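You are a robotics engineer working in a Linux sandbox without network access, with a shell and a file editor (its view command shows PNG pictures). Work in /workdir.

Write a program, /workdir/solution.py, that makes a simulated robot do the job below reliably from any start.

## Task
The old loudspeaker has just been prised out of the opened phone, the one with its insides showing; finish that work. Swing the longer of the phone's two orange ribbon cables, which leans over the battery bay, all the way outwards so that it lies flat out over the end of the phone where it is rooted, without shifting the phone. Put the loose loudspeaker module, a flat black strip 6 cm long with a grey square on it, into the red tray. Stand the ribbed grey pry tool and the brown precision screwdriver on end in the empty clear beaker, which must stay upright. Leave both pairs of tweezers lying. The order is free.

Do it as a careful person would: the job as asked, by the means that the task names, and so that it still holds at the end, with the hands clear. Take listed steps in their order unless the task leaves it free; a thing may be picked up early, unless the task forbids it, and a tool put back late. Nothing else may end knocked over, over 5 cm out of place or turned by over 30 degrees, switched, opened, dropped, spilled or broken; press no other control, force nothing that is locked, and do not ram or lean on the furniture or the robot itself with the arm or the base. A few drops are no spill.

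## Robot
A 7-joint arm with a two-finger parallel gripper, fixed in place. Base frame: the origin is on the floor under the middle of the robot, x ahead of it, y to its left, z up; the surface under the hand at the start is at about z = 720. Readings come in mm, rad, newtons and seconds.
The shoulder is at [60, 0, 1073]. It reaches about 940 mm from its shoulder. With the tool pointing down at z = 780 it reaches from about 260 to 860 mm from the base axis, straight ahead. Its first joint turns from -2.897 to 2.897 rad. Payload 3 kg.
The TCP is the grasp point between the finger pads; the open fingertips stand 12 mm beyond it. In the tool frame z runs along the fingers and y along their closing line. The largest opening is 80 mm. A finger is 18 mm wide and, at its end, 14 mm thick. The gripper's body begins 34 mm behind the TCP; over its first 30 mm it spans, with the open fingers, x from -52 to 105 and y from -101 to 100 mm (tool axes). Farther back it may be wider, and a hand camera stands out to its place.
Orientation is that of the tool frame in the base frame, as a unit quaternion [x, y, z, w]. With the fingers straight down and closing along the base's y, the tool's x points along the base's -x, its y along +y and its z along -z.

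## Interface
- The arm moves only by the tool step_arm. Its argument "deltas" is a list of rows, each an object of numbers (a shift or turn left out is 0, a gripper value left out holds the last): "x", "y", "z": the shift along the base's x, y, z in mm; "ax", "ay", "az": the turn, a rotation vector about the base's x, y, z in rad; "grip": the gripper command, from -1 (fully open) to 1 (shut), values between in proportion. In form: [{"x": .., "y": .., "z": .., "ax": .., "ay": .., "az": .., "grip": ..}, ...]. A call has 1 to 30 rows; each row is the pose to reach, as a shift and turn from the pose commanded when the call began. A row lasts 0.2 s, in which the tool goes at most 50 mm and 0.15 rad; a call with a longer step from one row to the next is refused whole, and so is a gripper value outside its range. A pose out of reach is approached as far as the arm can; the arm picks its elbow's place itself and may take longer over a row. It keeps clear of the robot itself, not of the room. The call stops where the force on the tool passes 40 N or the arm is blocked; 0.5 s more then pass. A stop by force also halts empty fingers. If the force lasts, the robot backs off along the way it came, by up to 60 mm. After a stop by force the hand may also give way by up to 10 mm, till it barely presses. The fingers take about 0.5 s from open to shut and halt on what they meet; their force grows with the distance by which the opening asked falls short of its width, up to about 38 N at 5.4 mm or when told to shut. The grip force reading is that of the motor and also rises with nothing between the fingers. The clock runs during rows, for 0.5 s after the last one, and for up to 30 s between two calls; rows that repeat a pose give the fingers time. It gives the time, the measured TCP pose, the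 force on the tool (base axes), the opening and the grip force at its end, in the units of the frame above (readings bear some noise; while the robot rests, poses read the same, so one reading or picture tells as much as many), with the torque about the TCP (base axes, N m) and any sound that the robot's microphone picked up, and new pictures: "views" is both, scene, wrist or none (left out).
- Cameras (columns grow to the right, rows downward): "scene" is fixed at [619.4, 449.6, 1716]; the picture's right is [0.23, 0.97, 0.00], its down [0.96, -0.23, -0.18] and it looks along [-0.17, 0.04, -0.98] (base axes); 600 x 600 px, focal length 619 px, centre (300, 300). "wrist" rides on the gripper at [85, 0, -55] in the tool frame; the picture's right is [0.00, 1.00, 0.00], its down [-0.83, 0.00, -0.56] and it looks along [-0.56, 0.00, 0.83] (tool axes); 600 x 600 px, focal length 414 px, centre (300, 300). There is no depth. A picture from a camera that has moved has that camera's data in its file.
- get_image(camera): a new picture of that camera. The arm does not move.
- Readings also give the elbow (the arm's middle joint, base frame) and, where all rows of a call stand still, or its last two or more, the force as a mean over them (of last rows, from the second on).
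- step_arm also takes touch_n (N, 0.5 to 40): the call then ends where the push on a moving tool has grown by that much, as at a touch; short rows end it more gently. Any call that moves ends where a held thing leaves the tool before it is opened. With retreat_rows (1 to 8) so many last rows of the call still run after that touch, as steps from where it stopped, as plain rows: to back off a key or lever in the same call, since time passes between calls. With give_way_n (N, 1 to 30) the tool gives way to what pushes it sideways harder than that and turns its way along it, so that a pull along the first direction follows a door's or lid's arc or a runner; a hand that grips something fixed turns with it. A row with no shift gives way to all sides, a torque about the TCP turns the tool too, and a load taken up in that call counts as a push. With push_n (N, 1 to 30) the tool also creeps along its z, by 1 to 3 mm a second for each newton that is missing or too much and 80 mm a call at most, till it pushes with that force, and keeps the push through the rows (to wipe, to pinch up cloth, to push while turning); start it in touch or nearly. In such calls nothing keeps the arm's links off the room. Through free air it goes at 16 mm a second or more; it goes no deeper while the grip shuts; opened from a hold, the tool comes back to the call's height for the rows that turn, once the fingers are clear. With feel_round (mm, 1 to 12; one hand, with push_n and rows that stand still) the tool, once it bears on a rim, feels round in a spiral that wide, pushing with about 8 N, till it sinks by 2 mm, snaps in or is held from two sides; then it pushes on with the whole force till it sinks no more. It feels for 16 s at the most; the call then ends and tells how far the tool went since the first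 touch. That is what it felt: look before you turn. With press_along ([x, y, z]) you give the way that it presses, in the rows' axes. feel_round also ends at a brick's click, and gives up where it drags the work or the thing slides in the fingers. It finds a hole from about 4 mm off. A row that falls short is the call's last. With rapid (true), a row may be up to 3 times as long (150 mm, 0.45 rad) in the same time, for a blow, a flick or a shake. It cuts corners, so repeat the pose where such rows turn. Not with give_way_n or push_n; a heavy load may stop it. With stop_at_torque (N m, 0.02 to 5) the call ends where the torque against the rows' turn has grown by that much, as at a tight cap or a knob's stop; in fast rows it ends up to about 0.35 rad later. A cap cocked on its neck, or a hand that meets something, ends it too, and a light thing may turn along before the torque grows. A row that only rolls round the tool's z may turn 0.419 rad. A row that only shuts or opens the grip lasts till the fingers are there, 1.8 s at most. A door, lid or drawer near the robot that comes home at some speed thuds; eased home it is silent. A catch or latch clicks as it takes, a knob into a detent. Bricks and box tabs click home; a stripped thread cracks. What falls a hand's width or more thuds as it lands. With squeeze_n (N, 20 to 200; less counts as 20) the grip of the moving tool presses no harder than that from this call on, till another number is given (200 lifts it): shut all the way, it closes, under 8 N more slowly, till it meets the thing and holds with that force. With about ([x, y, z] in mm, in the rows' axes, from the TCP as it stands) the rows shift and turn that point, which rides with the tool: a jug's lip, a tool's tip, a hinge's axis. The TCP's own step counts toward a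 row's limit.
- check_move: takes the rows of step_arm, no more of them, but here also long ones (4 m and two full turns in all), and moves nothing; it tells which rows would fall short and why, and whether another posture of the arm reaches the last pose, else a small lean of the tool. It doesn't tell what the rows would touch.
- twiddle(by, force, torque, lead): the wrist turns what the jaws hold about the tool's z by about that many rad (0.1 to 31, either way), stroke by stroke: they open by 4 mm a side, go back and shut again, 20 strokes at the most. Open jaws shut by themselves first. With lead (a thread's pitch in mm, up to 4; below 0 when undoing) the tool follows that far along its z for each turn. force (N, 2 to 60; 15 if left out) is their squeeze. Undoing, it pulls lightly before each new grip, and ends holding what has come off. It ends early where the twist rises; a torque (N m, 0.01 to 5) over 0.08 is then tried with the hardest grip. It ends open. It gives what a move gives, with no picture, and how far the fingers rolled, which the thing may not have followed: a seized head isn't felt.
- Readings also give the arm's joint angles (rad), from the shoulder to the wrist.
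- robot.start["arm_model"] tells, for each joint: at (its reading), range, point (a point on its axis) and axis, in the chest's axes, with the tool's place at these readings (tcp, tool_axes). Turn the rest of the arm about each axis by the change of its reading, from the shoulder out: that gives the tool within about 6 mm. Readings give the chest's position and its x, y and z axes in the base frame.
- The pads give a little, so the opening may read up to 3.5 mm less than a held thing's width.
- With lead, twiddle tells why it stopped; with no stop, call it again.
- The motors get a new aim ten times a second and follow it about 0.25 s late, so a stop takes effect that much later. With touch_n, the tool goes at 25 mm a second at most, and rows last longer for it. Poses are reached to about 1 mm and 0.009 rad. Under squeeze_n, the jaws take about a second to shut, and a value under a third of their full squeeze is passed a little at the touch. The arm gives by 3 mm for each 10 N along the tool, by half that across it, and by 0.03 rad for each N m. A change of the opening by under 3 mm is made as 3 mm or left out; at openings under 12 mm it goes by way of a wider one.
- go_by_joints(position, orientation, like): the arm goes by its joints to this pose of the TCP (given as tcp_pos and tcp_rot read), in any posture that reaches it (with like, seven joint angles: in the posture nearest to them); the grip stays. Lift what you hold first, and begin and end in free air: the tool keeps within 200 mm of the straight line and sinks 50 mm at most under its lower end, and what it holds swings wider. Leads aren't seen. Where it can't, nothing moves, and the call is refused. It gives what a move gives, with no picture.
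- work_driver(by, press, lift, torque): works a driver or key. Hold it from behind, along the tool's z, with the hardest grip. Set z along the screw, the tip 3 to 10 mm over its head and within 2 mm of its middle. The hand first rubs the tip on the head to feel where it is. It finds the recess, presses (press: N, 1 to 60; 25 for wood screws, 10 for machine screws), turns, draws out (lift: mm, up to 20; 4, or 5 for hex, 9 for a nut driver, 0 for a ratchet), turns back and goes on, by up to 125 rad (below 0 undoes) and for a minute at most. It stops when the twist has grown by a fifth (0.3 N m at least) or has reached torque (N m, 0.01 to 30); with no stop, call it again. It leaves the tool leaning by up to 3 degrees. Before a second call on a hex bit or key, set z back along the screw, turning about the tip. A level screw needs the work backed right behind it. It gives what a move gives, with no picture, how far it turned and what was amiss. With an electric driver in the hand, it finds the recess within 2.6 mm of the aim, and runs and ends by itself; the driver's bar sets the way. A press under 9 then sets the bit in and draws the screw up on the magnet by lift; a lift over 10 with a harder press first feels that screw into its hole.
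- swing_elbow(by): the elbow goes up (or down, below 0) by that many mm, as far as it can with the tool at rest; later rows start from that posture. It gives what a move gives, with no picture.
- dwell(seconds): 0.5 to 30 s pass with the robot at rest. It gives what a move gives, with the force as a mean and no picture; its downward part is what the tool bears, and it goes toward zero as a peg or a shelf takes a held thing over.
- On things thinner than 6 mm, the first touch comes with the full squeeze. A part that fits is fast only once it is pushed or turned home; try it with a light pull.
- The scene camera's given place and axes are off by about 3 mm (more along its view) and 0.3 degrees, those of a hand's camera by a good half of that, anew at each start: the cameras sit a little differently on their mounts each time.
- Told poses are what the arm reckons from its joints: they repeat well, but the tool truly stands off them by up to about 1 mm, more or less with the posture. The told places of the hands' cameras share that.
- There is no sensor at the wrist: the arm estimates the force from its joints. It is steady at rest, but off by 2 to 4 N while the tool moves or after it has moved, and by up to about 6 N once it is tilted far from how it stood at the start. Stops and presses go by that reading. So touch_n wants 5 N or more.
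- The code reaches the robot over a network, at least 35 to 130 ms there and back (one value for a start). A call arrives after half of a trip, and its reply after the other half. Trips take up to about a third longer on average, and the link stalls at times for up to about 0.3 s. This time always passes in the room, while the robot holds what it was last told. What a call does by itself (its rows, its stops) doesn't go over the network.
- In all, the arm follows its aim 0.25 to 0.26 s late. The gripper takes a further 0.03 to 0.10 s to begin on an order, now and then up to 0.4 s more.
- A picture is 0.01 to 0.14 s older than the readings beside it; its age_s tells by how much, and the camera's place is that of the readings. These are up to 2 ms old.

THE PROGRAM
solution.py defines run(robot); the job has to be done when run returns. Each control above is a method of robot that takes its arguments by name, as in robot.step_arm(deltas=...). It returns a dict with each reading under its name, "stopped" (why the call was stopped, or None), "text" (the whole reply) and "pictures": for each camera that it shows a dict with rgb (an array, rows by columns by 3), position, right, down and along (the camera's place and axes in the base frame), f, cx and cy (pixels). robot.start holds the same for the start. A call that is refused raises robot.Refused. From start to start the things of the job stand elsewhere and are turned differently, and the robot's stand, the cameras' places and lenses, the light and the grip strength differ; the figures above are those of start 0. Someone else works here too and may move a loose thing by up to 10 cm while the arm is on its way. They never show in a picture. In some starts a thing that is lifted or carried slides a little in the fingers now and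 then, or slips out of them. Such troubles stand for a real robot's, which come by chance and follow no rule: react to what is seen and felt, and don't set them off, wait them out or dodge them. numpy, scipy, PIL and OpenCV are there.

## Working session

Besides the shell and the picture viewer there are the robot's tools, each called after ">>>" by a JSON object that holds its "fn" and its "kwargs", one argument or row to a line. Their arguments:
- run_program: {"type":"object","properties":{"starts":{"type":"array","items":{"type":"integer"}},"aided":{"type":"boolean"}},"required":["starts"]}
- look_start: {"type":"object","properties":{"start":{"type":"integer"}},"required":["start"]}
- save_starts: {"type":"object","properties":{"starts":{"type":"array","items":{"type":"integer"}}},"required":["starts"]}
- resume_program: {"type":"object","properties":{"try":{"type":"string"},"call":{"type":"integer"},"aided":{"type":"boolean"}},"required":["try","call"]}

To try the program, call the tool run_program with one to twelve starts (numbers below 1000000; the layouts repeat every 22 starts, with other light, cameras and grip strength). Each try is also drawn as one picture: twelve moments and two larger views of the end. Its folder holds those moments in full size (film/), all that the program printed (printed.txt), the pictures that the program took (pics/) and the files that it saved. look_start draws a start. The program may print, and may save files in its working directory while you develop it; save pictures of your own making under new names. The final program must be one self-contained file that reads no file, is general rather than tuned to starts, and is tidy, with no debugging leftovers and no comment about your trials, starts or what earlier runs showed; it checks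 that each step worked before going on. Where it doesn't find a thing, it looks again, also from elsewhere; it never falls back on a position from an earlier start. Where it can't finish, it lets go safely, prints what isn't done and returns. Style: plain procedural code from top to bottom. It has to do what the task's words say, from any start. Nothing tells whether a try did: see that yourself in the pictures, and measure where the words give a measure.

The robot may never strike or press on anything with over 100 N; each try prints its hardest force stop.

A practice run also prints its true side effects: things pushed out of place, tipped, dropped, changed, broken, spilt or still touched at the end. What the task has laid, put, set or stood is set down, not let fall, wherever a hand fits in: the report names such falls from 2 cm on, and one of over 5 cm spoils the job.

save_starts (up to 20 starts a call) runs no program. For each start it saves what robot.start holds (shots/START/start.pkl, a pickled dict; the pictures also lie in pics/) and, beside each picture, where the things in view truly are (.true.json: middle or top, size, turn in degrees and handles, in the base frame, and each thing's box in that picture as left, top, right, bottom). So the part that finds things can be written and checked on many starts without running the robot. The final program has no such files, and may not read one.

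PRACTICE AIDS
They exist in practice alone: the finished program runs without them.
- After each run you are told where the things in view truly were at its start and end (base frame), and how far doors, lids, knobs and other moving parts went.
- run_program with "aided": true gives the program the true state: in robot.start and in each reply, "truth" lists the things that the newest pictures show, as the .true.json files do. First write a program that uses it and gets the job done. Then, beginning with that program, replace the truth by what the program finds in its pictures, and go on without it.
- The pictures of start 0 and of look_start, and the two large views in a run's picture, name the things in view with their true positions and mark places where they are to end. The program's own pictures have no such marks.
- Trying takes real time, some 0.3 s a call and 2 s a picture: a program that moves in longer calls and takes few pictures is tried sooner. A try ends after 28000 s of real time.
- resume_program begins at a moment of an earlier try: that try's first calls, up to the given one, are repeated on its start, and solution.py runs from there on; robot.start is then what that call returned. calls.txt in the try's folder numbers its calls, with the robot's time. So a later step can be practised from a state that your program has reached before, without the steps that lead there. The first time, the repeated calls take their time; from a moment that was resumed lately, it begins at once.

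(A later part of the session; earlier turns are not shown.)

>>> {"fn": "run_program", "kwargs": {
  "starts": [176,1060,1087,1059],
  "aided": true
}}

```text
start 176: the program ran to its end; ended at 74 s after 20 calls; force stops 0; side effects: none; picture: runs/063_start176/film.png
truly, at the start (base frame, mm): wide orange flat cable middle [421.0, 450.0, 734.0], turned to 158.0 degrees (shut 0.0, open 180.0); old loudspeaker module middle [537.0, 500.0, 722.0], turned -90.0 degrees; red job tray middle [635.0, 330.0, 745.0], turned -90.0 degrees; ribbed pry tool middle [401.0, 685.0, 724.0], turned 171.0 degrees; clear water beaker middle [624.0, 571.0, 778.0], turned -81.0 degrees; precision screwdriver middle [439.0, 644.0, 726.0], turned -37.0 degrees; ports drawer middle [599.0, 117.0, 839.0], slid to 0.0 (shut 0.0, open 105.0); wide cable plug middle [424.0, 503.0, 764.0], turned to -11.0 degrees (shut -25.0, open 1.0); old phone battery middle [458.0, 334.0, 722.0], turned -136.0 degrees; wide cable middle middle [423.0, 478.0, 747.0], turned to -7.1 degrees (shut -25.0, open 1.0); old phone battery pull tab middle [487.0, 306.0, 722.0], turned to -9.0 degrees (shut -9.0, open 180.0); old phone battery lead middle [480.0, 385.0, 723.0], turned to -0.1 degrees (shut -10.0, open 170.0); short brown flat cable middle [371.0, 456.0, 723.0], turned to -0.0 degrees (shut 0.0, open 100.0)
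truly, at the end (base frame, mm): wide orange flat cable middle [421.0, 450.0, 734.0], turned to 158.0 degrees (shut 0.0, open 180.0); old loudspeaker module middle [537.0, 500.0, 722.0], turned -90.0 degrees; red job tray middle [635.0, 330.0, 745.0], turned -90.0 degrees; ribbed pry tool middle [401.0, 685.0, 724.0], turned 171.0 degrees; clear water beaker middle [661.0, 481.0, 778.0], turned -78.0 degrees; precision screwdriver middle [439.0, 644.0, 726.0], turned -37.0 degrees; old blue toothbrush middle [397.0, 754.0, 727.0], turned -90.0 degrees; perforated tweezer leaf middle [391.0, 657.0, 726.0], turned to 1.7 degrees (shut 0.0, open 2.0); perforated tweezers middle [383.0, 662.0, 723.0], turned 147.0 degrees; fine tweezers middle [393.0, 625.0, 724.0], turned 1.0 degrees; fine tweezer leaf middle [385.0, 618.0, 724.0], turned to 8.2 degrees (shut 0.0, open 8.0); navy tin lid middle [499.0, 733.0, 736.0], turned -90.0 degrees; navy tip cleaner tin middle [499.0, 733.0, 730.0], turned -90.0 degrees; black pry card middle [489.0, 733.0, 720.0], turned -90.0 degrees; sim eject pin middle [467.0, 656.0, 720.0], turned -90.0 degrees; amber heat tape roll middle [533.0, 758.0, 740.0], turned -90.0 degrees
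truly, parts that move: wide orange flat cable turns from 0 (shut) to 180 (open) degrees: 158 at the start, 158 to 158 on the way, 158 at the end; ports drawer slides from 0 (shut) to 105 (open) mm: 0 at the start, 0 to 0 on the way, 0 at the end; wide cable plug turns from -25 (shut) to 1 (open) degrees: -11 at the start, -11 to -11 on the way, -11 at the end; wide cable middle turns from -25 (shut) to 1 (open) degrees: -7.1 at the start, -7.1 to -7.1 on the way, -7.1 at the end; old phone battery pull tab turns from -9 (shut) to 180 (open) degrees: -9 at the start, -9 to -9 on the way, -9 at the end; old phone battery lead turns from -10 (shut) to 170 (open) degrees: -0.1 at the start, -0.1 to -0.1 on the way, -0.1 at the end; short brown flat cable turns from 0 (shut) to 100 (open) degrees: -0 at the start, -0 to -0 on the way, -0 at the end; cameras drawer slides from 0 (shut) to 105 (open) mm: 0 at the start, 0 to 0 on the way, 0 at the end

start 1060: the program ran to its end; ended at 69 s after 19 calls; force stops 0; side effects: none; picture: runs/063_start1060/film.png
truly, at the start (base frame, mm): wide orange flat cable middle [421.0, 400.0, 734.0], turned to 158.0 degrees (shut 0.0, open 180.0); old loudspeaker module middle [537.0, 450.0, 722.0], turned -90.0 degrees; red job tray middle [661.0, 235.0, 745.0], turned 94.0 degrees; ribbed pry tool middle [401.0, 635.0, 724.0], turned 171.0 degrees; clear water beaker middle [627.0, 497.0, 778.0], turned -66.0 degrees; precision screwdriver middle [439.0, 594.0, 726.0], turned -37.0 degrees
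truly, at the end (base frame, mm): wide orange flat cable middle [421.0, 400.0, 734.0], turned to 158.0 degrees (shut 0.0, open 180.0); old loudspeaker module middle [537.0, 450.0, 722.0], turned -90.0 degrees; red job tray middle [661.0, 235.0, 745.0], turned 94.0 degrees; ribbed pry tool middle [401.0, 635.0, 724.0], turned 171.0 degrees; clear water beaker middle [627.0, 497.0, 778.0], turned -66.0 degrees; precision screwdriver middle [439.0, 594.0, 726.0], turned -37.0 degrees; old blue toothbrush middle [397.0, 704.0, 727.0], turned -90.0 degrees; perforated tweezer leaf middle [391.0, 607.0, 726.0], turned to 1.7 degrees (shut 0.0, open 2.0); perforated tweezers middle [383.0, 612.0, 723.0], turned 147.0 degrees; fine tweezers middle [393.0, 575.0, 724.0], turned 1.0 degrees; fine tweezer leaf middle [385.0, 568.0, 724.0], turned to 8.2 degrees (shut 0.0, open 8.0); navy tin lid middle [499.0, 683.0, 736.0], turned -90.0 degrees; navy tip cleaner tin middle [499.0, 683.0, 730.0], turned -90.0 degrees; black pry card middle [489.0, 683.0, 720.0], turned -90.0 degrees; sim eject pin middle [467.0, 606.0, 720.0], turned -90.0 degrees; amber heat tape roll middle [533.0, 708.0, 740.0], turned -90.0 degrees
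truly, parts that move: wide orange flat cable turns from 0 (shut) to 180 (open) degrees: 158 at the start, 158 to 158 on the way, 158 at the end; old phone battery pull tab turns from -9 (shut) to 180 (open) degrees: -9 at the start, -9 to -9 on the way, -9 at the end; short brown flat cable turns from 0 (shut) to 100 (open) degrees: -0 at the start, -0 to -0 on the way, -0 at the end; wide cable middle turns from -25 (shut) to 1 (open) degrees: -7.1 at the start, -7.1 to -7.1 on the way, -7.1 at the end; wide cable plug turns from -25 (shut) to 1 (open) degrees: -11 at the start, -11 to -11 on the way, -11 at the end; ports drawer slides from 0 (shut) to 105 (open) mm: 0 at the start, 0 to 0 on the way, 0 at the end; cameras drawer slides from 0 (shut) to 105 (open) mm: 0 at the start, 0 to 0 on the way, 0 at the end; swivel cap turns from 0 (shut) to 360 (open) degrees: 0 at the start, 0 to 0 on the way, 0 at the end

start 1087: the program ran to its end; ended at 67 s after 19 calls; force stops 0; side effects: none; picture: runs/063_start1087/film.png
truly, at the start (base frame, mm): wide orange flat cable middle [545.0, 91.0, 734.0], turned to 158.0 degrees (shut 0.0, open 180.0); old loudspeaker module middle [663.0, 45.0, 722.0], turned -135.0 degrees; red job tray middle [702.0, -323.0, 745.0], turned -117.0 degrees; ribbed pry tool middle [697.0, 272.0, 724.0], turned 126.0 degrees; clear water beaker middle [769.0, 60.0, 778.0], turned -24.0 degrees; precision screwdriver middle [694.0, 216.0, 726.0], turned -82.0 degrees; ports drawer middle [436.0, -270.0, 839.0], slid to 0.0 (shut 0.0, open 105.0); cameras drawer middle [374.0, -332.0, 839.0], slid to 0.0 (shut 0.0, open 105.0); speakers drawer middle [313.0, -393.0, 839.0], slid to 0.0 (shut 0.0,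 open 105.0); small parts cabinet middle [371.0, -329.0, 798.0], turned 45.0 degrees; trays drawer middle [374.0, -332.0, 788.0], slid to 0.0 (shut 0.0, open 105.0); motors drawer middle [313.0, -393.0, 788.0], slid to 0.0 (shut 0.0, open 105.0)
truly, at the end (base frame, mm): wide orange flat cable middle [545.0, 91.0, 734.0], turned to 158.0 degrees (shut 0.0, open 180.0); old loudspeaker module middle [663.0, 45.0, 722.0], turned -135.0 degrees; red job tray middle [702.0, -323.0, 745.0], turned -117.0 degrees; ribbed pry tool middle [697.0, 272.0, 724.0], turned 126.0 degrees; clear water beaker middle [769.0, 60.0, 778.0], turned -24.0 degrees; precision screwdriver middle [694.0, 216.0, 726.0], turned -82.0 degrees; old blue toothbrush middle [743.0, 323.0, 727.0], turned -135.0 degrees; perforated tweezer leaf middle [670.0, 259.0, 726.0], turned to 1.7 degrees (shut 0.0, open 2.0); perforated tweezers middle [668.0, 268.0, 723.0], turned 102.0 degrees; fine tweezers middle [649.0, 235.0, 724.0], turned -44.0 degrees; fine tweezer leaf middle [638.0, 235.0, 724.0], turned to 8.2 degrees (shut 0.0, open 8.0); sim eject pin middle [723.0, 204.0, 720.0], turned -135.0 degrees; navy tin lid middle [800.0, 236.0, 736.0], turned -135.0 degrees; black pry card middle [793.0, 243.0, 720.0], turned -135.0 degrees; navy tip cleaner tin middle [800.0, 236.0, 730.0], turned -135.0 degrees; screen cleaner spray trigger middle [943.0, 365.0, 900.0], turned to -0.0 degrees (shut 0.0, open 20.0)
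truly, parts that move: wide orange flat cable turns from 0 (shut) to 180 (open) degrees: 158 at the start, 158 to 158 on the way, 158 at the end; ports drawer slides from 0 (shut) to 105 (open) mm: 0 at the start, 0 to 0 on the way, 0 at the end; cameras drawer slides from 0 (shut) to 105 (open) mm: 0 at the start, 0 to 0 on the way, 0 at the end; speakers drawer slides from 0 (shut) to 105 (open) mm: 0 at the start, 0 to 0 on the way, 0 at the end; trays drawer slides from 0 (shut) to 105 (open) mm: 0 at the start, 0 to 0 on the way, 0 at the end; motors drawer slides from 0 (shut) to 105 (open) mm: 0 at the start, 0 to 0 on the way, 0 at the end; old phone battery pull tab turns from -9 (shut) to 180 (open) degrees: -9 at the start, -9 to -9 on the way, -9 at the end; old phone battery lead turns from -10 (shut) to 170 (open) degrees: -0.1 at the start, -0.1 to -0.1 on the way, -0.1 at the end

start 1059: the program ran to its end; ended at 75 s after 20 calls; force stops 0; side effects: none; picture: runs/063_start1059/film.png
truly, at the start (base frame, mm): wide orange flat cable middle [421.0, 500.0, 734.0], turned to 158.0 degrees (shut 0.0, open 180.0); old loudspeaker module middle [537.0, 550.0, 722.0], turned -90.0 degrees; red job tray middle [657.0, 339.0, 745.0], turned -94.0 degrees; ribbed pry tool middle [401.0, 735.0, 724.0], turned 171.0 degrees; clear water beaker middle [624.0, 589.0, 778.0], turned 18.0 degrees; precision screwdriver middle [438.0, 694.0, 726.0], turned -37.0 degrees; ports drawer middle [599.0, 167.0, 839.0], slid to 0.0 (shut 0.0, open 105.0); cameras drawer middle [599.0, 80.0, 839.0], slid to 0.0 (shut 0.0, open 105.0); speakers drawer middle [599.0, -7.0, 839.0], slid to 0.0 (shut 0.0, open 105.0); small parts cabinet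 middle [595.0, 80.0, 798.0], turned 90.0 degrees; brackets drawer middle [599.0, 167.0, 788.0], slid to 0.0 (shut 0.0, open 105.0); trays drawer middle [599.0, 80.0, 788.0], slid to 0.0 (shut 0.0, open 105.0)
truly, at the end (base frame, mm): wide orange flat cable middle [421.0, 500.0, 734.0], turned to 158.0 degrees (shut 0.0, open 180.0); old loudspeaker module middle [537.0, 550.0, 722.0], turned -90.0 degrees; red job tray middle [657.0, 339.0, 745.0], turned -94.0 degrees; ribbed pry tool middle [401.0, 735.0, 724.0], turned 171.0 degrees; clear water beaker middle [624.0, 589.0, 778.0], turned 18.0 degrees; precision screwdriver middle [438.0, 694.0, 726.0], turned -37.0 degrees; old blue toothbrush middle [397.0, 804.0, 727.0], turned -90.0 degrees; perforated tweezer leaf middle [391.0, 707.0, 726.0], turned to 1.7 degrees (shut 0.0, open 2.0); perforated tweezers middle [383.0, 712.0, 723.0], turned 147.0 degrees; fine tweezers middle [393.0, 675.0, 724.0], turned 1.0 degrees; navy tin lid middle [499.0, 783.0, 736.0], turned -90.0 degrees; fine tweezer leaf middle [385.0, 668.0, 724.0], turned to 8.2 degrees (shut 0.0, open 8.0); navy tip cleaner tin middle [499.0, 783.0, 730.0], turned -90.0 degrees; black pry card middle [489.0, 783.0, 720.0], turned -90.0 degrees; sim eject pin middle [467.0, 706.0, 720.0], turned -90.0 degrees; solder paste box middle [528.0, 764.0, 738.0], turned -115.0 degrees
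truly, parts that move: wide orange flat cable turns from 0 (shut) to 180 (open) degrees: 158 at the start, 158 to 158 on the way, 158 at the end; ports drawer slides from 0 (shut) to 105 (open) mm: 0 at the start, 0 to 0 on the way, 0 at the end; cameras drawer slides from 0 (shut) to 105 (open) mm: 0 at the start, 0 to 0 on the way, 0 at the end; speakers drawer slides from 0 (shut) to 105 (open) mm: 0 at the start, 0 to 0 on the way, 0 at the end; brackets drawer slides from 0 (shut) to 105 (open) mm: 0 at the start, 0 to 0 on the way, 0 at the end; trays drawer slides from 0 (shut) to 105 (open) mm: 0 at the start, 0 to 0 on the way, 0 at the end; old phone battery pull tab turns from -9 (shut) to 180 (open) degrees: -9 at the start, -9 to -9 on the way, -9 at the end; old phone battery lead turns from -10 (shut) to 170 (open) degrees: -0.1 at the start, -0.1 to -0.1 on the way, -0.1 at the end
```

```bash
cd /workdir && for r in $(ls -dt runs/*_start* | head -4); do echo $r; grep -E "facing|search (pry|screw).*wrist" $r/log.txt | awk '{$1="";printf "%s%s",$0,(/pry/?"\n":" |")}' | sed 's/search //g; s/wrist //g; s/\[[^]]*\] [-0-9]* err/err/g'; done
```

```text
runs/063_start1060
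 facing None from -0.5 slant 0.09 | screwdriver v2 0.56 0.08 0.06 err [-0.5 -1.3] | pry tool v2 0.80 err [1. 0.8]
 facing 0.0 from -0.1 slant 0.69 | screwdriver v3 0.34 0.14 0.07 err [-3.8 -0.3] | pry tool v3 0.51 0.05 err [-0.2 0.5]
 facing 1.05 from 1.1 slant 0.70 | screwdriver v4 0.14 0.07 0.06 err [-42. -7.3] | pry tool v4 0.60 0.04 err [ 0.6 -0.2]
 facing 2.1 from 2.0 slant 0.70 | screwdriver v5 0.53 0.09 0.08 err [-0.8 -1.6] | pry tool v5 0.68 0.03 err [-0.9 0.4]
 facing 3.14 from -3.1 slant 0.70 | screwdriver v6 0.59 0.05 0.00 err [-0.2 -1.2] | pry tool v6 0.81 0.06 0.05 err [-0.8 -0.9]
 facing 4.2 from -2.2 slant 0.49 | screwdriver v7 0.50 0.24 0.07 err [-0.4 -1.3] | pry tool v7 0.78 0.04 err [-0.4 -0.6]
 facing 5.25 from -0.7 slant 0.70 | screwdriver v8 0.47 0.10 0.08 err [-1.4 -1.5] | pry tool v8 0.66 err [0.5 0.8]
runs/063_start176
 facing None from -3.1 slant 0.28 | screwdriver v2 0.63 0.07 0.06 err [-1.4 -1.7] | pry tool v2 0.83 0.04 err [-1.2 -1. ]
 facing 0.0 from -0.1 slant 0.70 | screwdriver v3 0.24 0.06 0.05 err [-26.7 -0.1] | pry tool v3 0.10 0.04 0.01 err [-0.2 -0. ]
 facing 1.05 from 1.1 slant 0.70 | screwdriver v4 0.13 0.10 0.06 err [-0.9 -2.6] | pry tool v4 0.41 0.08 0.04 err [-0.1 0.4]
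 facing 2.1 from 2.0 slant 0.70 | screwdriver v5 0.51 0.08 0.07 err [-1.5 -1.3] | pry tool v5 0.69 0.03 0.03 err [-1.3 1. ]
 facing 3.14 from -3.1 slant 0.50 | screwdriver v6 0.65 0.07 0.06 err [-0.8 -1.8] | pry tool v6 0.83 0.03 0.03 err [-0.8 -1.7]
 facing 4.2 from -2.2 slant 0.28 | screwdriver v7 0.63 0.06 0.05 err [-0.4 -1.5] | pry tool v7 0.83 0.03 err [-0.6 -1.1]
 facing 5.25 from -0.7 slant 0.70 | screwdriver v8 0.53 0.09 0.05 err [ 0.5 -1.6] | pry tool v8 0.34 0.05 err [ 0.2 -1.6]
runs/063_start1059
 facing None from -3.0 slant 0.29 | screwdriver v2 0.60 0.07 0.07 err [-1.2 0.6] | pry tool v2 0.82 0.10 0.03 err [-1.5 0.7]
 facing 0.0 from -0.1 slant 0.70 | screwdriver v3 0.28 0.19 0.08 err [-2.4 0.3] | pry tool v3 0.45 0.04 0.04 err [0. 0.2]
 facing 1.05 from 1.1 slant 0.70 | screwdriver v4 0.10 0.05 err [58.3 16.2] | pry tool v4 0.67 0.03 0.01 err [0.2 2.4]
 facing 2.1 from 2.0 slant 0.70 | screwdriver v5 0.56 0.10 0.09 err [-1.1 1. ] | pry tool v5 0.71 0.03 err [-1.5 3. ]
 facing 3.14 from -3.0 slant 0.29 | screwdriver v6 0.59 0.07 0.07 err [-1.1 -1.9] | pry tool v6 0.82 0.09 0.04 err [-1.4 0.6]
 facing 4.2 from -2.1 slant 0.28 | screwdriver v7 0.58 0.10 0.06 err [-0.8 -0.1] | pry tool v7 0.81 0.09 err [-1.6 -0.1]
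 facing 5.25 from -0.7 slant 0.49 | screwdriver v8 0.56 0.12 0.05 err [-0.5 -1.6] | pry tool v8 0.68 0.04 err [-0.3 0.5]
runs/063_start1087
 facing None from 2.2 slant 0.28 | screwdriver v2 0.59 0.07 0.07 err [-0.8 0.2] | pry tool v2 0.83 0.03 err [-0.5 -0.4]
 facing 0.0 from 0.1 slant 0.70 | screwdriver v3 0.25 0.09 0.06 err [-1.9 0.4] | pry tool v3 0.62 0.01 0.01 err [-0.1 2.5]
 facing 1.05 from 1.0 slant 0.70 | screwdriver v4 0.54 0.10 0.07 err [-1. -0.] | pry tool v4 0.69 0.06 0.04 err [-0.7 1.9]
 facing 2.1 from 2.2 slant 0.70 | screwdriver v5 0.61 0.07 0.06 err [-0.1 0.8] | pry tool v5 0.83 0.06 err [ 0. -0.2]
 facing 3.14 from 3.1 slant 0.50 | screwdriver v6 0.57 0.13 0.05 err [0.5 0.4] | pry tool v6 0.81 0.04 err [ 0.3 -0.7]
 facing 4.2 from -1.4 slant 0.70 | screwdriver v7 0.55 0.28 0.22 err [-0.3 0.9] | pry tool v7 0.43 0.08 0.05 err [2. 1.8]
 facing 5.25 from -1.1 slant 0.70 | screwdriver v8 0.44 0.07 0.06 err [-0.4 1.8] | pry tool v8 0.22 0.05 0.03 err [1.3 1.4]
```

```bash
cd /workdir && dev/build.sh && wc -l solution.py && awk 'length>120' solution.py | wc -l && diff <(cat tmp/solution_054.py) solution.py; cat dev/build.sh
```

```text
1368 solution.py
0
360a361,383
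> def is_wood(colours):
>     light, red, blue = np.moveaxis(blur(colours, 1.2), 2, 0)
>     return (light > 4.2) & (red > -0.08) & (red < 0.33) & (blue > -0.75) & (blue < -0.17)
> 
> 
> def true_colours(rgb):
>     """Log brightness, redness and blueness, those of the wood, and where glare leaves nothing to see.
> 
>     Burnt-out channels are filled in as for wood.
>     """
>     red, green, blue = np.moveaxis(np.log(rgb.astype(np.float32) + 12), 2, 0)
>     burnt = np.clip((blur(rgb, 0.7) - 246) / 6, 0, 1)
>     colours = np.dstack([green, red - green, blue - green])
>     plain = is_wood(colours) & (burnt[..., 0] == 0)
>     tone = np.median(colours[plain], 0) if plain.sum() > 2000 else np.float32([5.2, 0.12, -0.38])
>     overexposed = (burnt[..., 1] > burnt[..., 2] + 0.5).mean() > 0.1
>     glare = np.clip((cv2.medianBlur(rgb[..., 2].astype(np.uint8), 125) - np.float32(225)) / 15, 0, overexposed)
>     missing = burnt * np.maximum(1 - burnt[..., 2], glare)[..., None]        # outside the glare, white is a thing
>     green = green + missing[..., 1] * np.maximum(0, blue - tone[2] - green)
>     red = red + missing[..., 0] * np.maximum(0, green + tone[1] - red)
>     return np.dstack([green, red - green, blue - green]), tone, glare * burnt[..., 2]
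> 
> 
365,369c388,390
<     logs = np.log(picture["rgb"].astype(np.float32) + 12)
<     colours = np.dstack([logs[..., 1], logs[..., 0] - logs[..., 1], logs[..., 2] - logs[..., 1]])
<     light, red, blue = np.moveaxis(blur(colours, 1.2), 2, 0)
<     wood = (light > 4.2) & (red > -0.08) & (red < 0.33) & (blue > -0.75) & (blue < -0.17)
<     colours -= np.median(colours[wood], 0) if wood.sum() > 2000 else np.float32([5.2, 0.12, -0.38])
---
>     colours, tone, view.glare = true_colours(picture["rgb"])
>     wood = is_wood(colours)
>     colours -= np.median(colours[wood], 0) if wood.sum() > 2000 else tone
423a445,449
> def is_orange(layers):
>     """Where the cable's colour shows; in an overexposed picture it looks yellow."""
>     return (layers[..., 1] > 0.2) & (layers[..., 2] < 0.05) | (layers[..., 2] < -0.4)
> 
> 
821a848
>     close &= sample(job.view, points, job.view.glare) < 0.3
1157,1158c1184
<             layers = sample(job.view, cable_point(phone, np.radians(angles), radii))
<             orange = ((layers[..., 1] > 0.2) & (layers[..., 2] < 0.05)).mean(1)
---
>             orange = is_orange(sample(job.view, cable_point(phone, np.radians(angles), radii))).mean(1)
#!/bin/bash
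# build.sh [extra files]: concatenates the parts into solution.py
cd /workdir; cat dev/a_head.py dev/b_arm.py dev/c_see.py dev/d_find.py dev/e_plan.py dev/f_steps.py "$@" > solution.py
```

>>> {"fn": "run_program", "kwargs": {
  "starts": [176,1011,1060]
}}

```text
start 176: the program ran to its end; ended at 361 s after 143 calls; force stops 0; side effects: none; picture: runs/064_start176/film.png
truly, at the start (base frame, mm): wide orange flat cable middle [421.0, 450.0, 734.0], turned to 158.0 degrees (shut 0.0, open 180.0); old loudspeaker module middle [537.0, 500.0, 722.0], turned -90.0 degrees; red job tray middle [635.0, 330.0, 745.0], turned -90.0 degrees; ribbed pry tool middle [401.0, 685.0, 724.0], turned 171.0 degrees; clear water beaker middle [624.0, 571.0, 778.0], turned -81.0 degrees; precision screwdriver middle [439.0, 644.0, 726.0], turned -37.0 degrees; ports drawer middle [599.0, 117.0, 839.0], slid to 0.0 (shut 0.0, open 105.0); wide cable plug middle [424.0, 503.0, 764.0], turned to -11.0 degrees (shut -25.0, open 1.0); old phone battery middle [458.0, 334.0, 722.0], turned -136.0 degrees; wide cable middle middle [423.0, 478.0, 747.0], turned to -7.1 degrees (shut -25.0, open 1.0); old phone battery pull tab middle [487.0, 306.0, 722.0], turned to -9.0 degrees (shut -9.0, open 180.0); old phone battery lead middle [480.0, 385.0, 723.0], turned to -0.1 degrees (shut -10.0, open 170.0); short brown flat cable middle [371.0, 456.0, 723.0], turned to -0.0 degrees (shut 0.0, open 100.0)
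truly, at the end (base frame, mm): wide orange flat cable middle [426.0, 416.0, 727.0], turned to -0.0 degrees (shut 0.0, open 180.0); old loudspeaker module middle [636.0, 329.0, 726.0], turned -106.0 degrees; red job tray middle [635.0, 330.0, 745.0], turned -90.0 degrees; ribbed pry tool middle [623.0, 579.0, 793.0], turned -113.0 degrees; clear water beaker middle [624.0, 571.0, 778.0], turned -81.0 degrees; precision screwdriver middle [629.0, 573.0, 774.0], turned 54.0 degrees; swivel cap middle [643.0, 592.0, 827.0], turned to 5.0 degrees (shut 0.0, open 360.0); white pry card middle [519.0, 613.0, 720.0], turned -90.0 degrees; blue flux box middle [561.0, 694.0, 750.0], turned -46.0 degrees; small steel bracket middle [493.0, 521.0, 720.0], turned -91.0 degrees; solder paste box middle [529.0, 713.0, 738.0], turned -115.0 degrees; sim eject pin middle [467.0, 656.0, 720.0], turned -90.0 degrees; wipes box middle [602.0, 755.0, 761.0], turned -47.0 degrees; clear parts tub middle [560.0, 748.0, 750.0], turned -46.0 degrees; navy tin lid middle [499.0, 733.0, 736.0], turned -90.0 degrees; black port tester middle [602.0, 755.0, 736.0], turned -44.0 degrees
truly, parts that move: wide orange flat cable turns from 0 (shut) to 180 (open) degrees: 158 at the start, -0 to 158 on the way, -0 at the end; ports drawer slides from 0 (shut) to 105 (open) mm: 0 at the start, 0 to 0 on the way, 0 at the end; wide cable plug turns from -25 (shut) to 1 (open) degrees: -11 at the start, -25 to -6.6 on the way, -6.6 at the end; wide cable middle turns from -25 (shut) to 1 (open) degrees: -7.1 at the start, -25 to 0.1 on the way, 0.1 at the end; old phone battery pull tab turns from -9 (shut) to 180 (open) degrees: -9 at the start, -9 to -9 on the way, -9 at the end; old phone battery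 lead turns from -10 (shut) to 170 (open) degrees: -0.1 at the start, -0.1 to -0.1 on the way, -0.1 at the end; short brown flat cable turns from 0 (shut) to 100 (open) degrees: -0 at the start, -0 to -0 on the way, -0 at the end; cameras drawer slides from 0 (shut) to 105 (open) mm: 0 at the start, 0 to 0 on the way, 0 at the end
All done.

start 1011: the program ran to its end; ended at 462 s after 178 calls; force stops 0; side effects: none; picture: runs/064_start1011/film.png
truly, at the start (base frame, mm): wide orange flat cable middle [471.0, 500.0, 734.0], turned to 158.0 degrees (shut 0.0, open 180.0); old loudspeaker module middle [587.0, 550.0, 722.0], turned -90.0 degrees; red job tray middle [758.0, 351.0, 745.0], turned 96.0 degrees; ribbed pry tool middle [451.0, 735.0, 724.0], turned 171.0 degrees; clear water beaker middle [680.0, 574.0, 778.0], turned -17.0 degrees; precision screwdriver middle [489.0, 694.0, 726.0], turned -37.0 degrees; ports drawer middle [649.0, 167.0, 839.0], slid to 0.0 (shut 0.0, open 105.0); cameras drawer middle [649.0, 80.0, 839.0], slid to 0.0 (shut 0.0, open 105.0); old phone battery middle [508.0, 384.0, 722.0], turned -136.0 degrees; old phone battery pull tab middle [537.0, 356.0, 722.0], turned to -9.0 degrees (shut -9.0, open 180.0); brackets drawer middle [649.0, 167.0, 788.0], slid to 0.0 (shut 0.0, open 105.0); small parts cabinet middle [645.0, 80.0, 798.0], turned 90.0 degrees; old phone battery lead middle [530.0, 435.0, 723.0], turned to -0.1 degrees (shut -10.0, open 170.0); trays drawer middle [649.0, 80.0, 788.0], slid to 0.0 (shut 0.0, open 105.0); scrap drawer middle [649.0, 167.0, 737.0], slid to 0.0 (shut 0.0, open 105.0); short brown flat cable middle [421.0, 506.0, 723.0], turned to -0.0 degrees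 (shut 0.0, open 100.0)
truly, at the end (base frame, mm): wide orange flat cable middle [476.0, 466.0, 728.0], turned to 2.7 degrees (shut 0.0, open 180.0); old loudspeaker module middle [757.0, 377.0, 726.0], turned 51.0 degrees; red job tray middle [757.0, 350.0, 745.0], turned 96.0 degrees; ribbed pry tool middle [676.0, 529.0, 800.0], turned -153.0 degrees; clear water beaker middle [668.0, 510.0, 778.0], turned -16.0 degrees; precision screwdriver middle [677.0, 514.0, 776.0], turned 33.0 degrees; swivel cap middle [692.0, 524.0, 831.0], turned to 4.2 degrees (shut 0.0, open 360.0); old phone battery lead middle [530.0, 435.0, 723.0], turned to -0.1 degrees (shut -10.0, open 170.0); old phone battery pull tab middle [537.0, 356.0, 722.0], turned to -9.0 degrees (shut -9.0, open 180.0); front camera module middle [530.0, 506.0, 722.0], turned -57.0 degrees; old phone battery middle [508.0, 384.0, 722.0], turned -136.0 degrees; wide cable plug middle [493.0, 406.0, 725.0], turned to -1.4 degrees (shut -25.0, open 1.0); wide cable middle middle [485.0, 436.0, 728.0], turned to -6.9 degrees (shut -25.0, open 1.0); teal phone middle [835.0, 540.0, 724.0], turned -94.0 degrees; small steel bracket middle [542.0, 570.0, 720.0], turned -90.0 degrees; opened phone middle [446.0, 533.0, 724.0], turned -92.0 degrees
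truly, parts that move: wide orange flat cable turns from 0 (shut) to 180 (open) degrees: 158 at the start, 2.7 to 158 on the way, 2.7 at the end; ports drawer slides from 0 (shut) to 105 (open) mm: 0 at the start, 0 to 0 on the way, 0 at the end; cameras drawer slides from 0 (shut) to 105 (open) mm: 0 at the start, 0 to 0 on the way, 0 at the end; old phone battery pull tab turns from -9 (shut) to 180 (open) degrees: -9 at the start, -9 to -9 on the way, -9 at the end; brackets drawer slides from 0 (shut) to 105 (open) mm: 0 at the start, 0 to 0 on the way, 0 at the end; old phone battery lead turns from -10 (shut) to 170 (open) degrees: -0.1 at the start, -0.1 to -0.1 on the way, -0.1 at the end; trays drawer slides from 0 (shut) to 105 (open) mm: 0 at the start, 0 to 0 on the way, 0 at the end; scrap drawer slides from 0 (shut) to 105 (open) mm: 0 at the start, 0 to 0 on the way, 0 at the end
stand_tool: the beaker does not show around the tool
check_tool: the pry tool does not stand in the beaker
All done.

start 1060: the program ran to its end; ended at 356 s after 140 calls; force stops 1, the hardest at 40 N; side effects: none; picture: runs/064_start1060/film.png
truly, at the start (base frame, mm): wide orange flat cable middle [421.0, 400.0, 734.0], turned to 158.0 degrees (shut 0.0, open 180.0); old loudspeaker module middle [537.0, 450.0, 722.0], turned -90.0 degrees; red job tray middle [661.0, 235.0, 745.0], turned 94.0 degrees; ribbed pry tool middle [401.0, 635.0, 724.0], turned 171.0 degrees; clear water beaker middle [627.0, 497.0, 778.0], turned -66.0 degrees; precision screwdriver middle [439.0, 594.0, 726.0], turned -37.0 degrees
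truly, at the end (base frame, mm): wide orange flat cable middle [426.0, 366.0, 727.0], turned to 0.9 degrees (shut 0.0, open 180.0); old loudspeaker module middle [659.0, 235.0, 726.0], turned -146.0 degrees; red job tray middle [661.0, 235.0, 745.0], turned 94.0 degrees; ribbed pry tool middle [637.0, 494.0, 794.0], turned -151.0 degrees; clear water beaker middle [627.0, 497.0, 778.0], turned -66.0 degrees; precision screwdriver middle [637.0, 507.0, 777.0], turned 35.0 degrees; swivel cap middle [649.0, 515.0, 833.0], turned to 2.5 degrees (shut 0.0, open 360.0); small steel bracket middle [492.0, 470.0, 720.0], turned -90.0 degrees; white pry card middle [519.0, 563.0, 720.0], turned -90.0 degrees; blue flux box middle [561.0, 644.0, 750.0], turned -46.0 degrees; solder paste box middle [529.0, 663.0, 738.0], turned -115.0 degrees; sim eject pin middle [467.0, 606.0, 720.0], turned -90.0 degrees; old phone battery lead middle [480.0, 335.0, 723.0], turned to -0.1 degrees (shut -10.0, open 170.0); wipes box middle [602.0, 705.0, 761.0], turned -47.0 degrees; opened phone middle [396.0, 433.0, 724.0], turned -92.0 degrees; clear parts tub middle [560.0, 698.0, 750.0], turned -46.0 degrees
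truly, parts that move: wide orange flat cable turns from 0 (shut) to 180 (open) degrees: 158 at the start, 0.9 to 158 on the way, 0.9 at the end; old phone battery pull tab turns from -9 (shut) to 180 (open) degrees: -9 at the start, -9 to -9 on the way, -9 at the end; short brown flat cable turns from 0 (shut) to 100 (open) degrees: -0 at the start, -0 to -0 on the way, -0 at the end; wide cable middle turns from -25 (shut) to 1 (open) degrees: -7.1 at the start, -25 to -5.1 on the way, -5.1 at the end; wide cable plug turns from -25 (shut) to 1 (open) degrees: -11 at the start, -25 to 1 on the way, 1 at the end; ports drawer slides from 0 (shut) to 105 (open) mm: 0 at the start, 0 to 0 on the way, 0 at the end; cameras drawer slides from 0 (shut) to 105 (open) mm: 0 at the start, 0 to 0 on the way, 0 at the end; swivel cap turns from 0 (shut) to 360 (open) degrees: 0 at the start, -2.8 to 12 on the way, 2.5 at the end
All done.
```

View /workdir/runs/064_start1011/film.png

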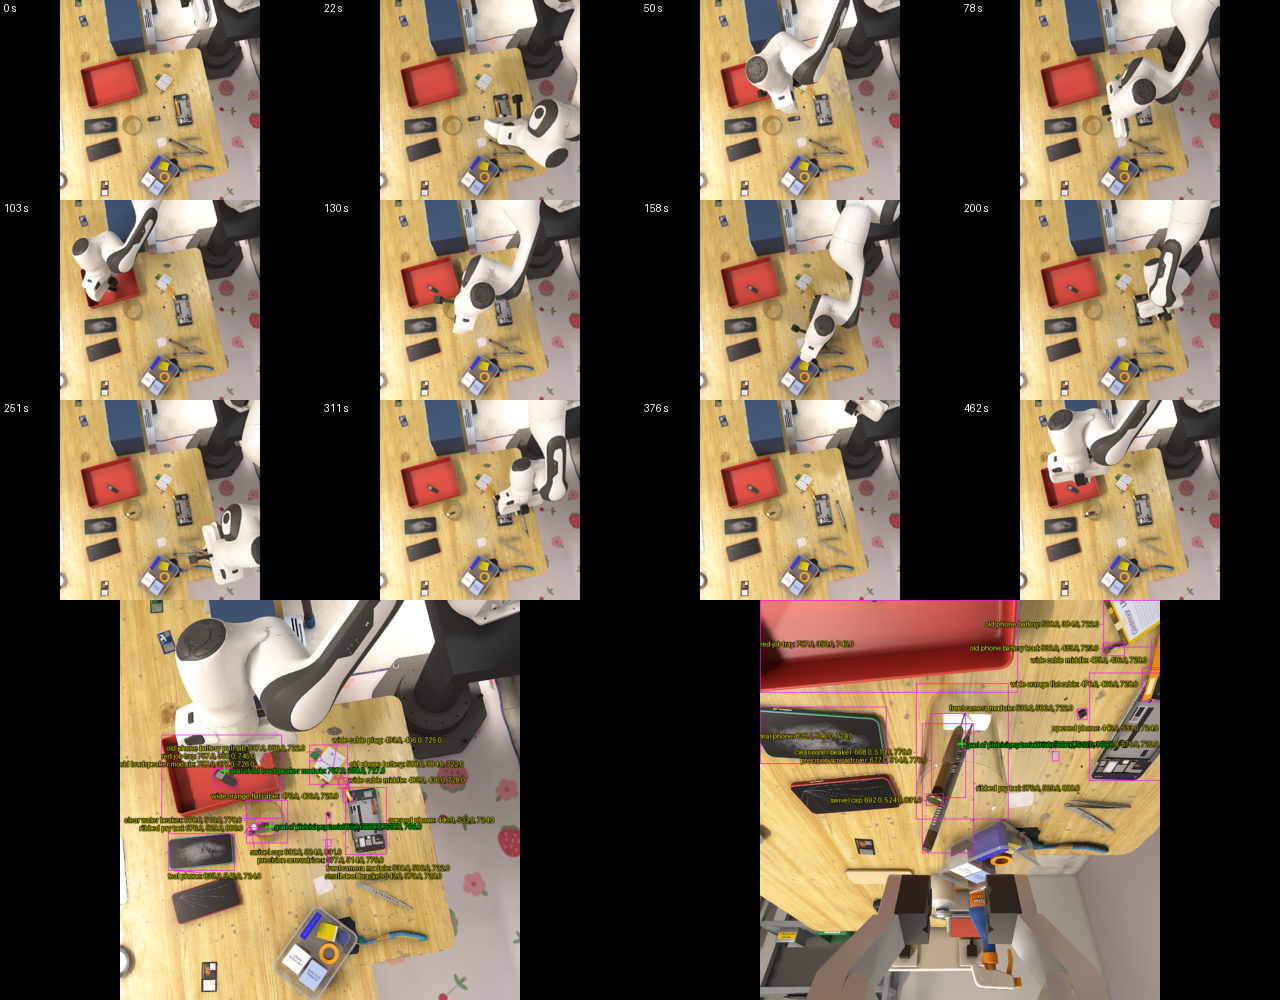

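```bash
cd /workdir && cat runs/064_start1060/calls.txt | cut -c1-200 | head -150; ls runs/064_start1060
```

```text
1 3.6 s step_arm
2 3.6 s get_image
3 11.7 s step_arm
4 11.7 s get_image
5 17.9 s step_arm
6 18.0 s get_image
7 24.6 s step_arm
8 28.8 s step_arm
9 28.8 s get_image
10 31.1 s step_arm
11 37.7 s step_arm
12 40.2 s step_arm
13 43.6 s step_arm
14 44.9 s step_arm
15 46.6 s step_arm
16 50.4 s step_arm
17 50.5 s get_image
18 57.0 s step_arm
19 57.1 s get_image
20 66.0 s step_arm
21 66.0 s get_image
22 71.3 s step_arm
23 71.4 s get_image
24 79.3 s step_arm
25 80.4 s step_arm
26 85.6 s step_arm
27 85.6 s get_image
28 86.5 s step_arm
29 89.3 s step_arm
30 92.1 s step_arm
31 93.2 s step_arm
32 94.8 s step_arm
33 97.7 s step_arm
34 101.5 s step_arm
35 103.0 s step_arm
36 105.7 s step_arm
37 106.5 s step_arm
38 107.7 s step_arm
39 109.2 s step_arm
40 110.9 s step_arm
41 112.7 s step_arm
42 112.7 s get_image
43 119.0 s step_arm
44 119.1 s get_image
45 137.0 s step_arm
46 137.0 s get_image
47 142.3 s step_arm
48 147.6 s step_arm
49 147.7 s get_image
50 149.0 s step_arm
51 151.8 s step_arm
52 154.3 s step_arm
53 155.5 s step_arm
54 155.6 s get_image
55 157.4 s step_arm
56 160.3 s step_arm
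57 162.5 s step_arm
58 164.1 s step_arm
59 166.6 s step_arm
60 167.4 s step_arm
61 168.5 s step_arm
62 170.1 s step_arm
63 171.7 s step_arm
64 173.9 s step_arm
65 173.9 s get_image
66 182.3 s step_arm
67 184.9 s step_arm
68 190.2 s step_arm
69 190.3 s get_image
70 191.4 s step_arm
71 194.2 s step_arm
72 196.8 s step_arm
73 198.0 s step_arm
74 198.1 s get_image
75 199.8 s step_arm
76 203.5 s step_arm
77 209.7 s step_arm
78 213.4 s step_arm
79 213.5 s get_image
80 215.8 s step_arm
81 217.9 s step_arm
82 219.1 s step_arm
83 220.7 s step_arm
84 221.8 s step_arm
85 226.4 s step_arm
86 226.4 s get_image
87 232.0 s step_arm
88 232.1 s get_image
89 243.8 s step_arm
90 243.8 s get_image
91 254.1 s step_arm
92 257.0 s step_arm
93 262.4 s step_arm
94 262.4 s get_image
95 263.5 s step_arm
96 266.2 s step_arm
97 269.3 s step_arm
98 270.4 s step_arm
99 270.5 s get_image
100 272.6 s step_arm
101 274.2 s step_arm
102 278.2 s step_arm
103 281.5 s step_arm
104 283.1 s step_arm
105 285.5 s step_arm
106 286.2 s step_arm
107 287.4 s step_arm
108 288.9 s step_arm
109 290.6 s step_arm
110 292.8 s step_arm
111 292.8 s get_image
112 300.0 s step_arm
113 305.4 s step_arm
114 305.4 s get_image
115 306.5 s step_arm
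116 309.2 s step_arm
117 311.7 s step_arm
118 312.9 s step_arm
119 314.6 s step_arm
120 316.2 s step_arm
121 319.2 s step_arm
122 325.7 s step_arm
123 331.5 s step_arm
124 331.5 s get_image
125 333.8 s step_arm
126 336.6 s step_arm
127 338.0 s step_arm
128 339.5 s step_arm
129 340.4 s step_arm
130 342.6 s step_arm
131 342.6 s get_image
132 346.1 s step_arm
133 346.1 s get_image
134 349.3 s step_arm
135 349.4 s get_image
136 352.6 s step_arm
137 352.7 s get_image
138 354.5 s step_arm
139 354.5 s get_image
140 356.4 s step_arm
calls.txt
film
film.png
pics
printed.txt
solution.py
```

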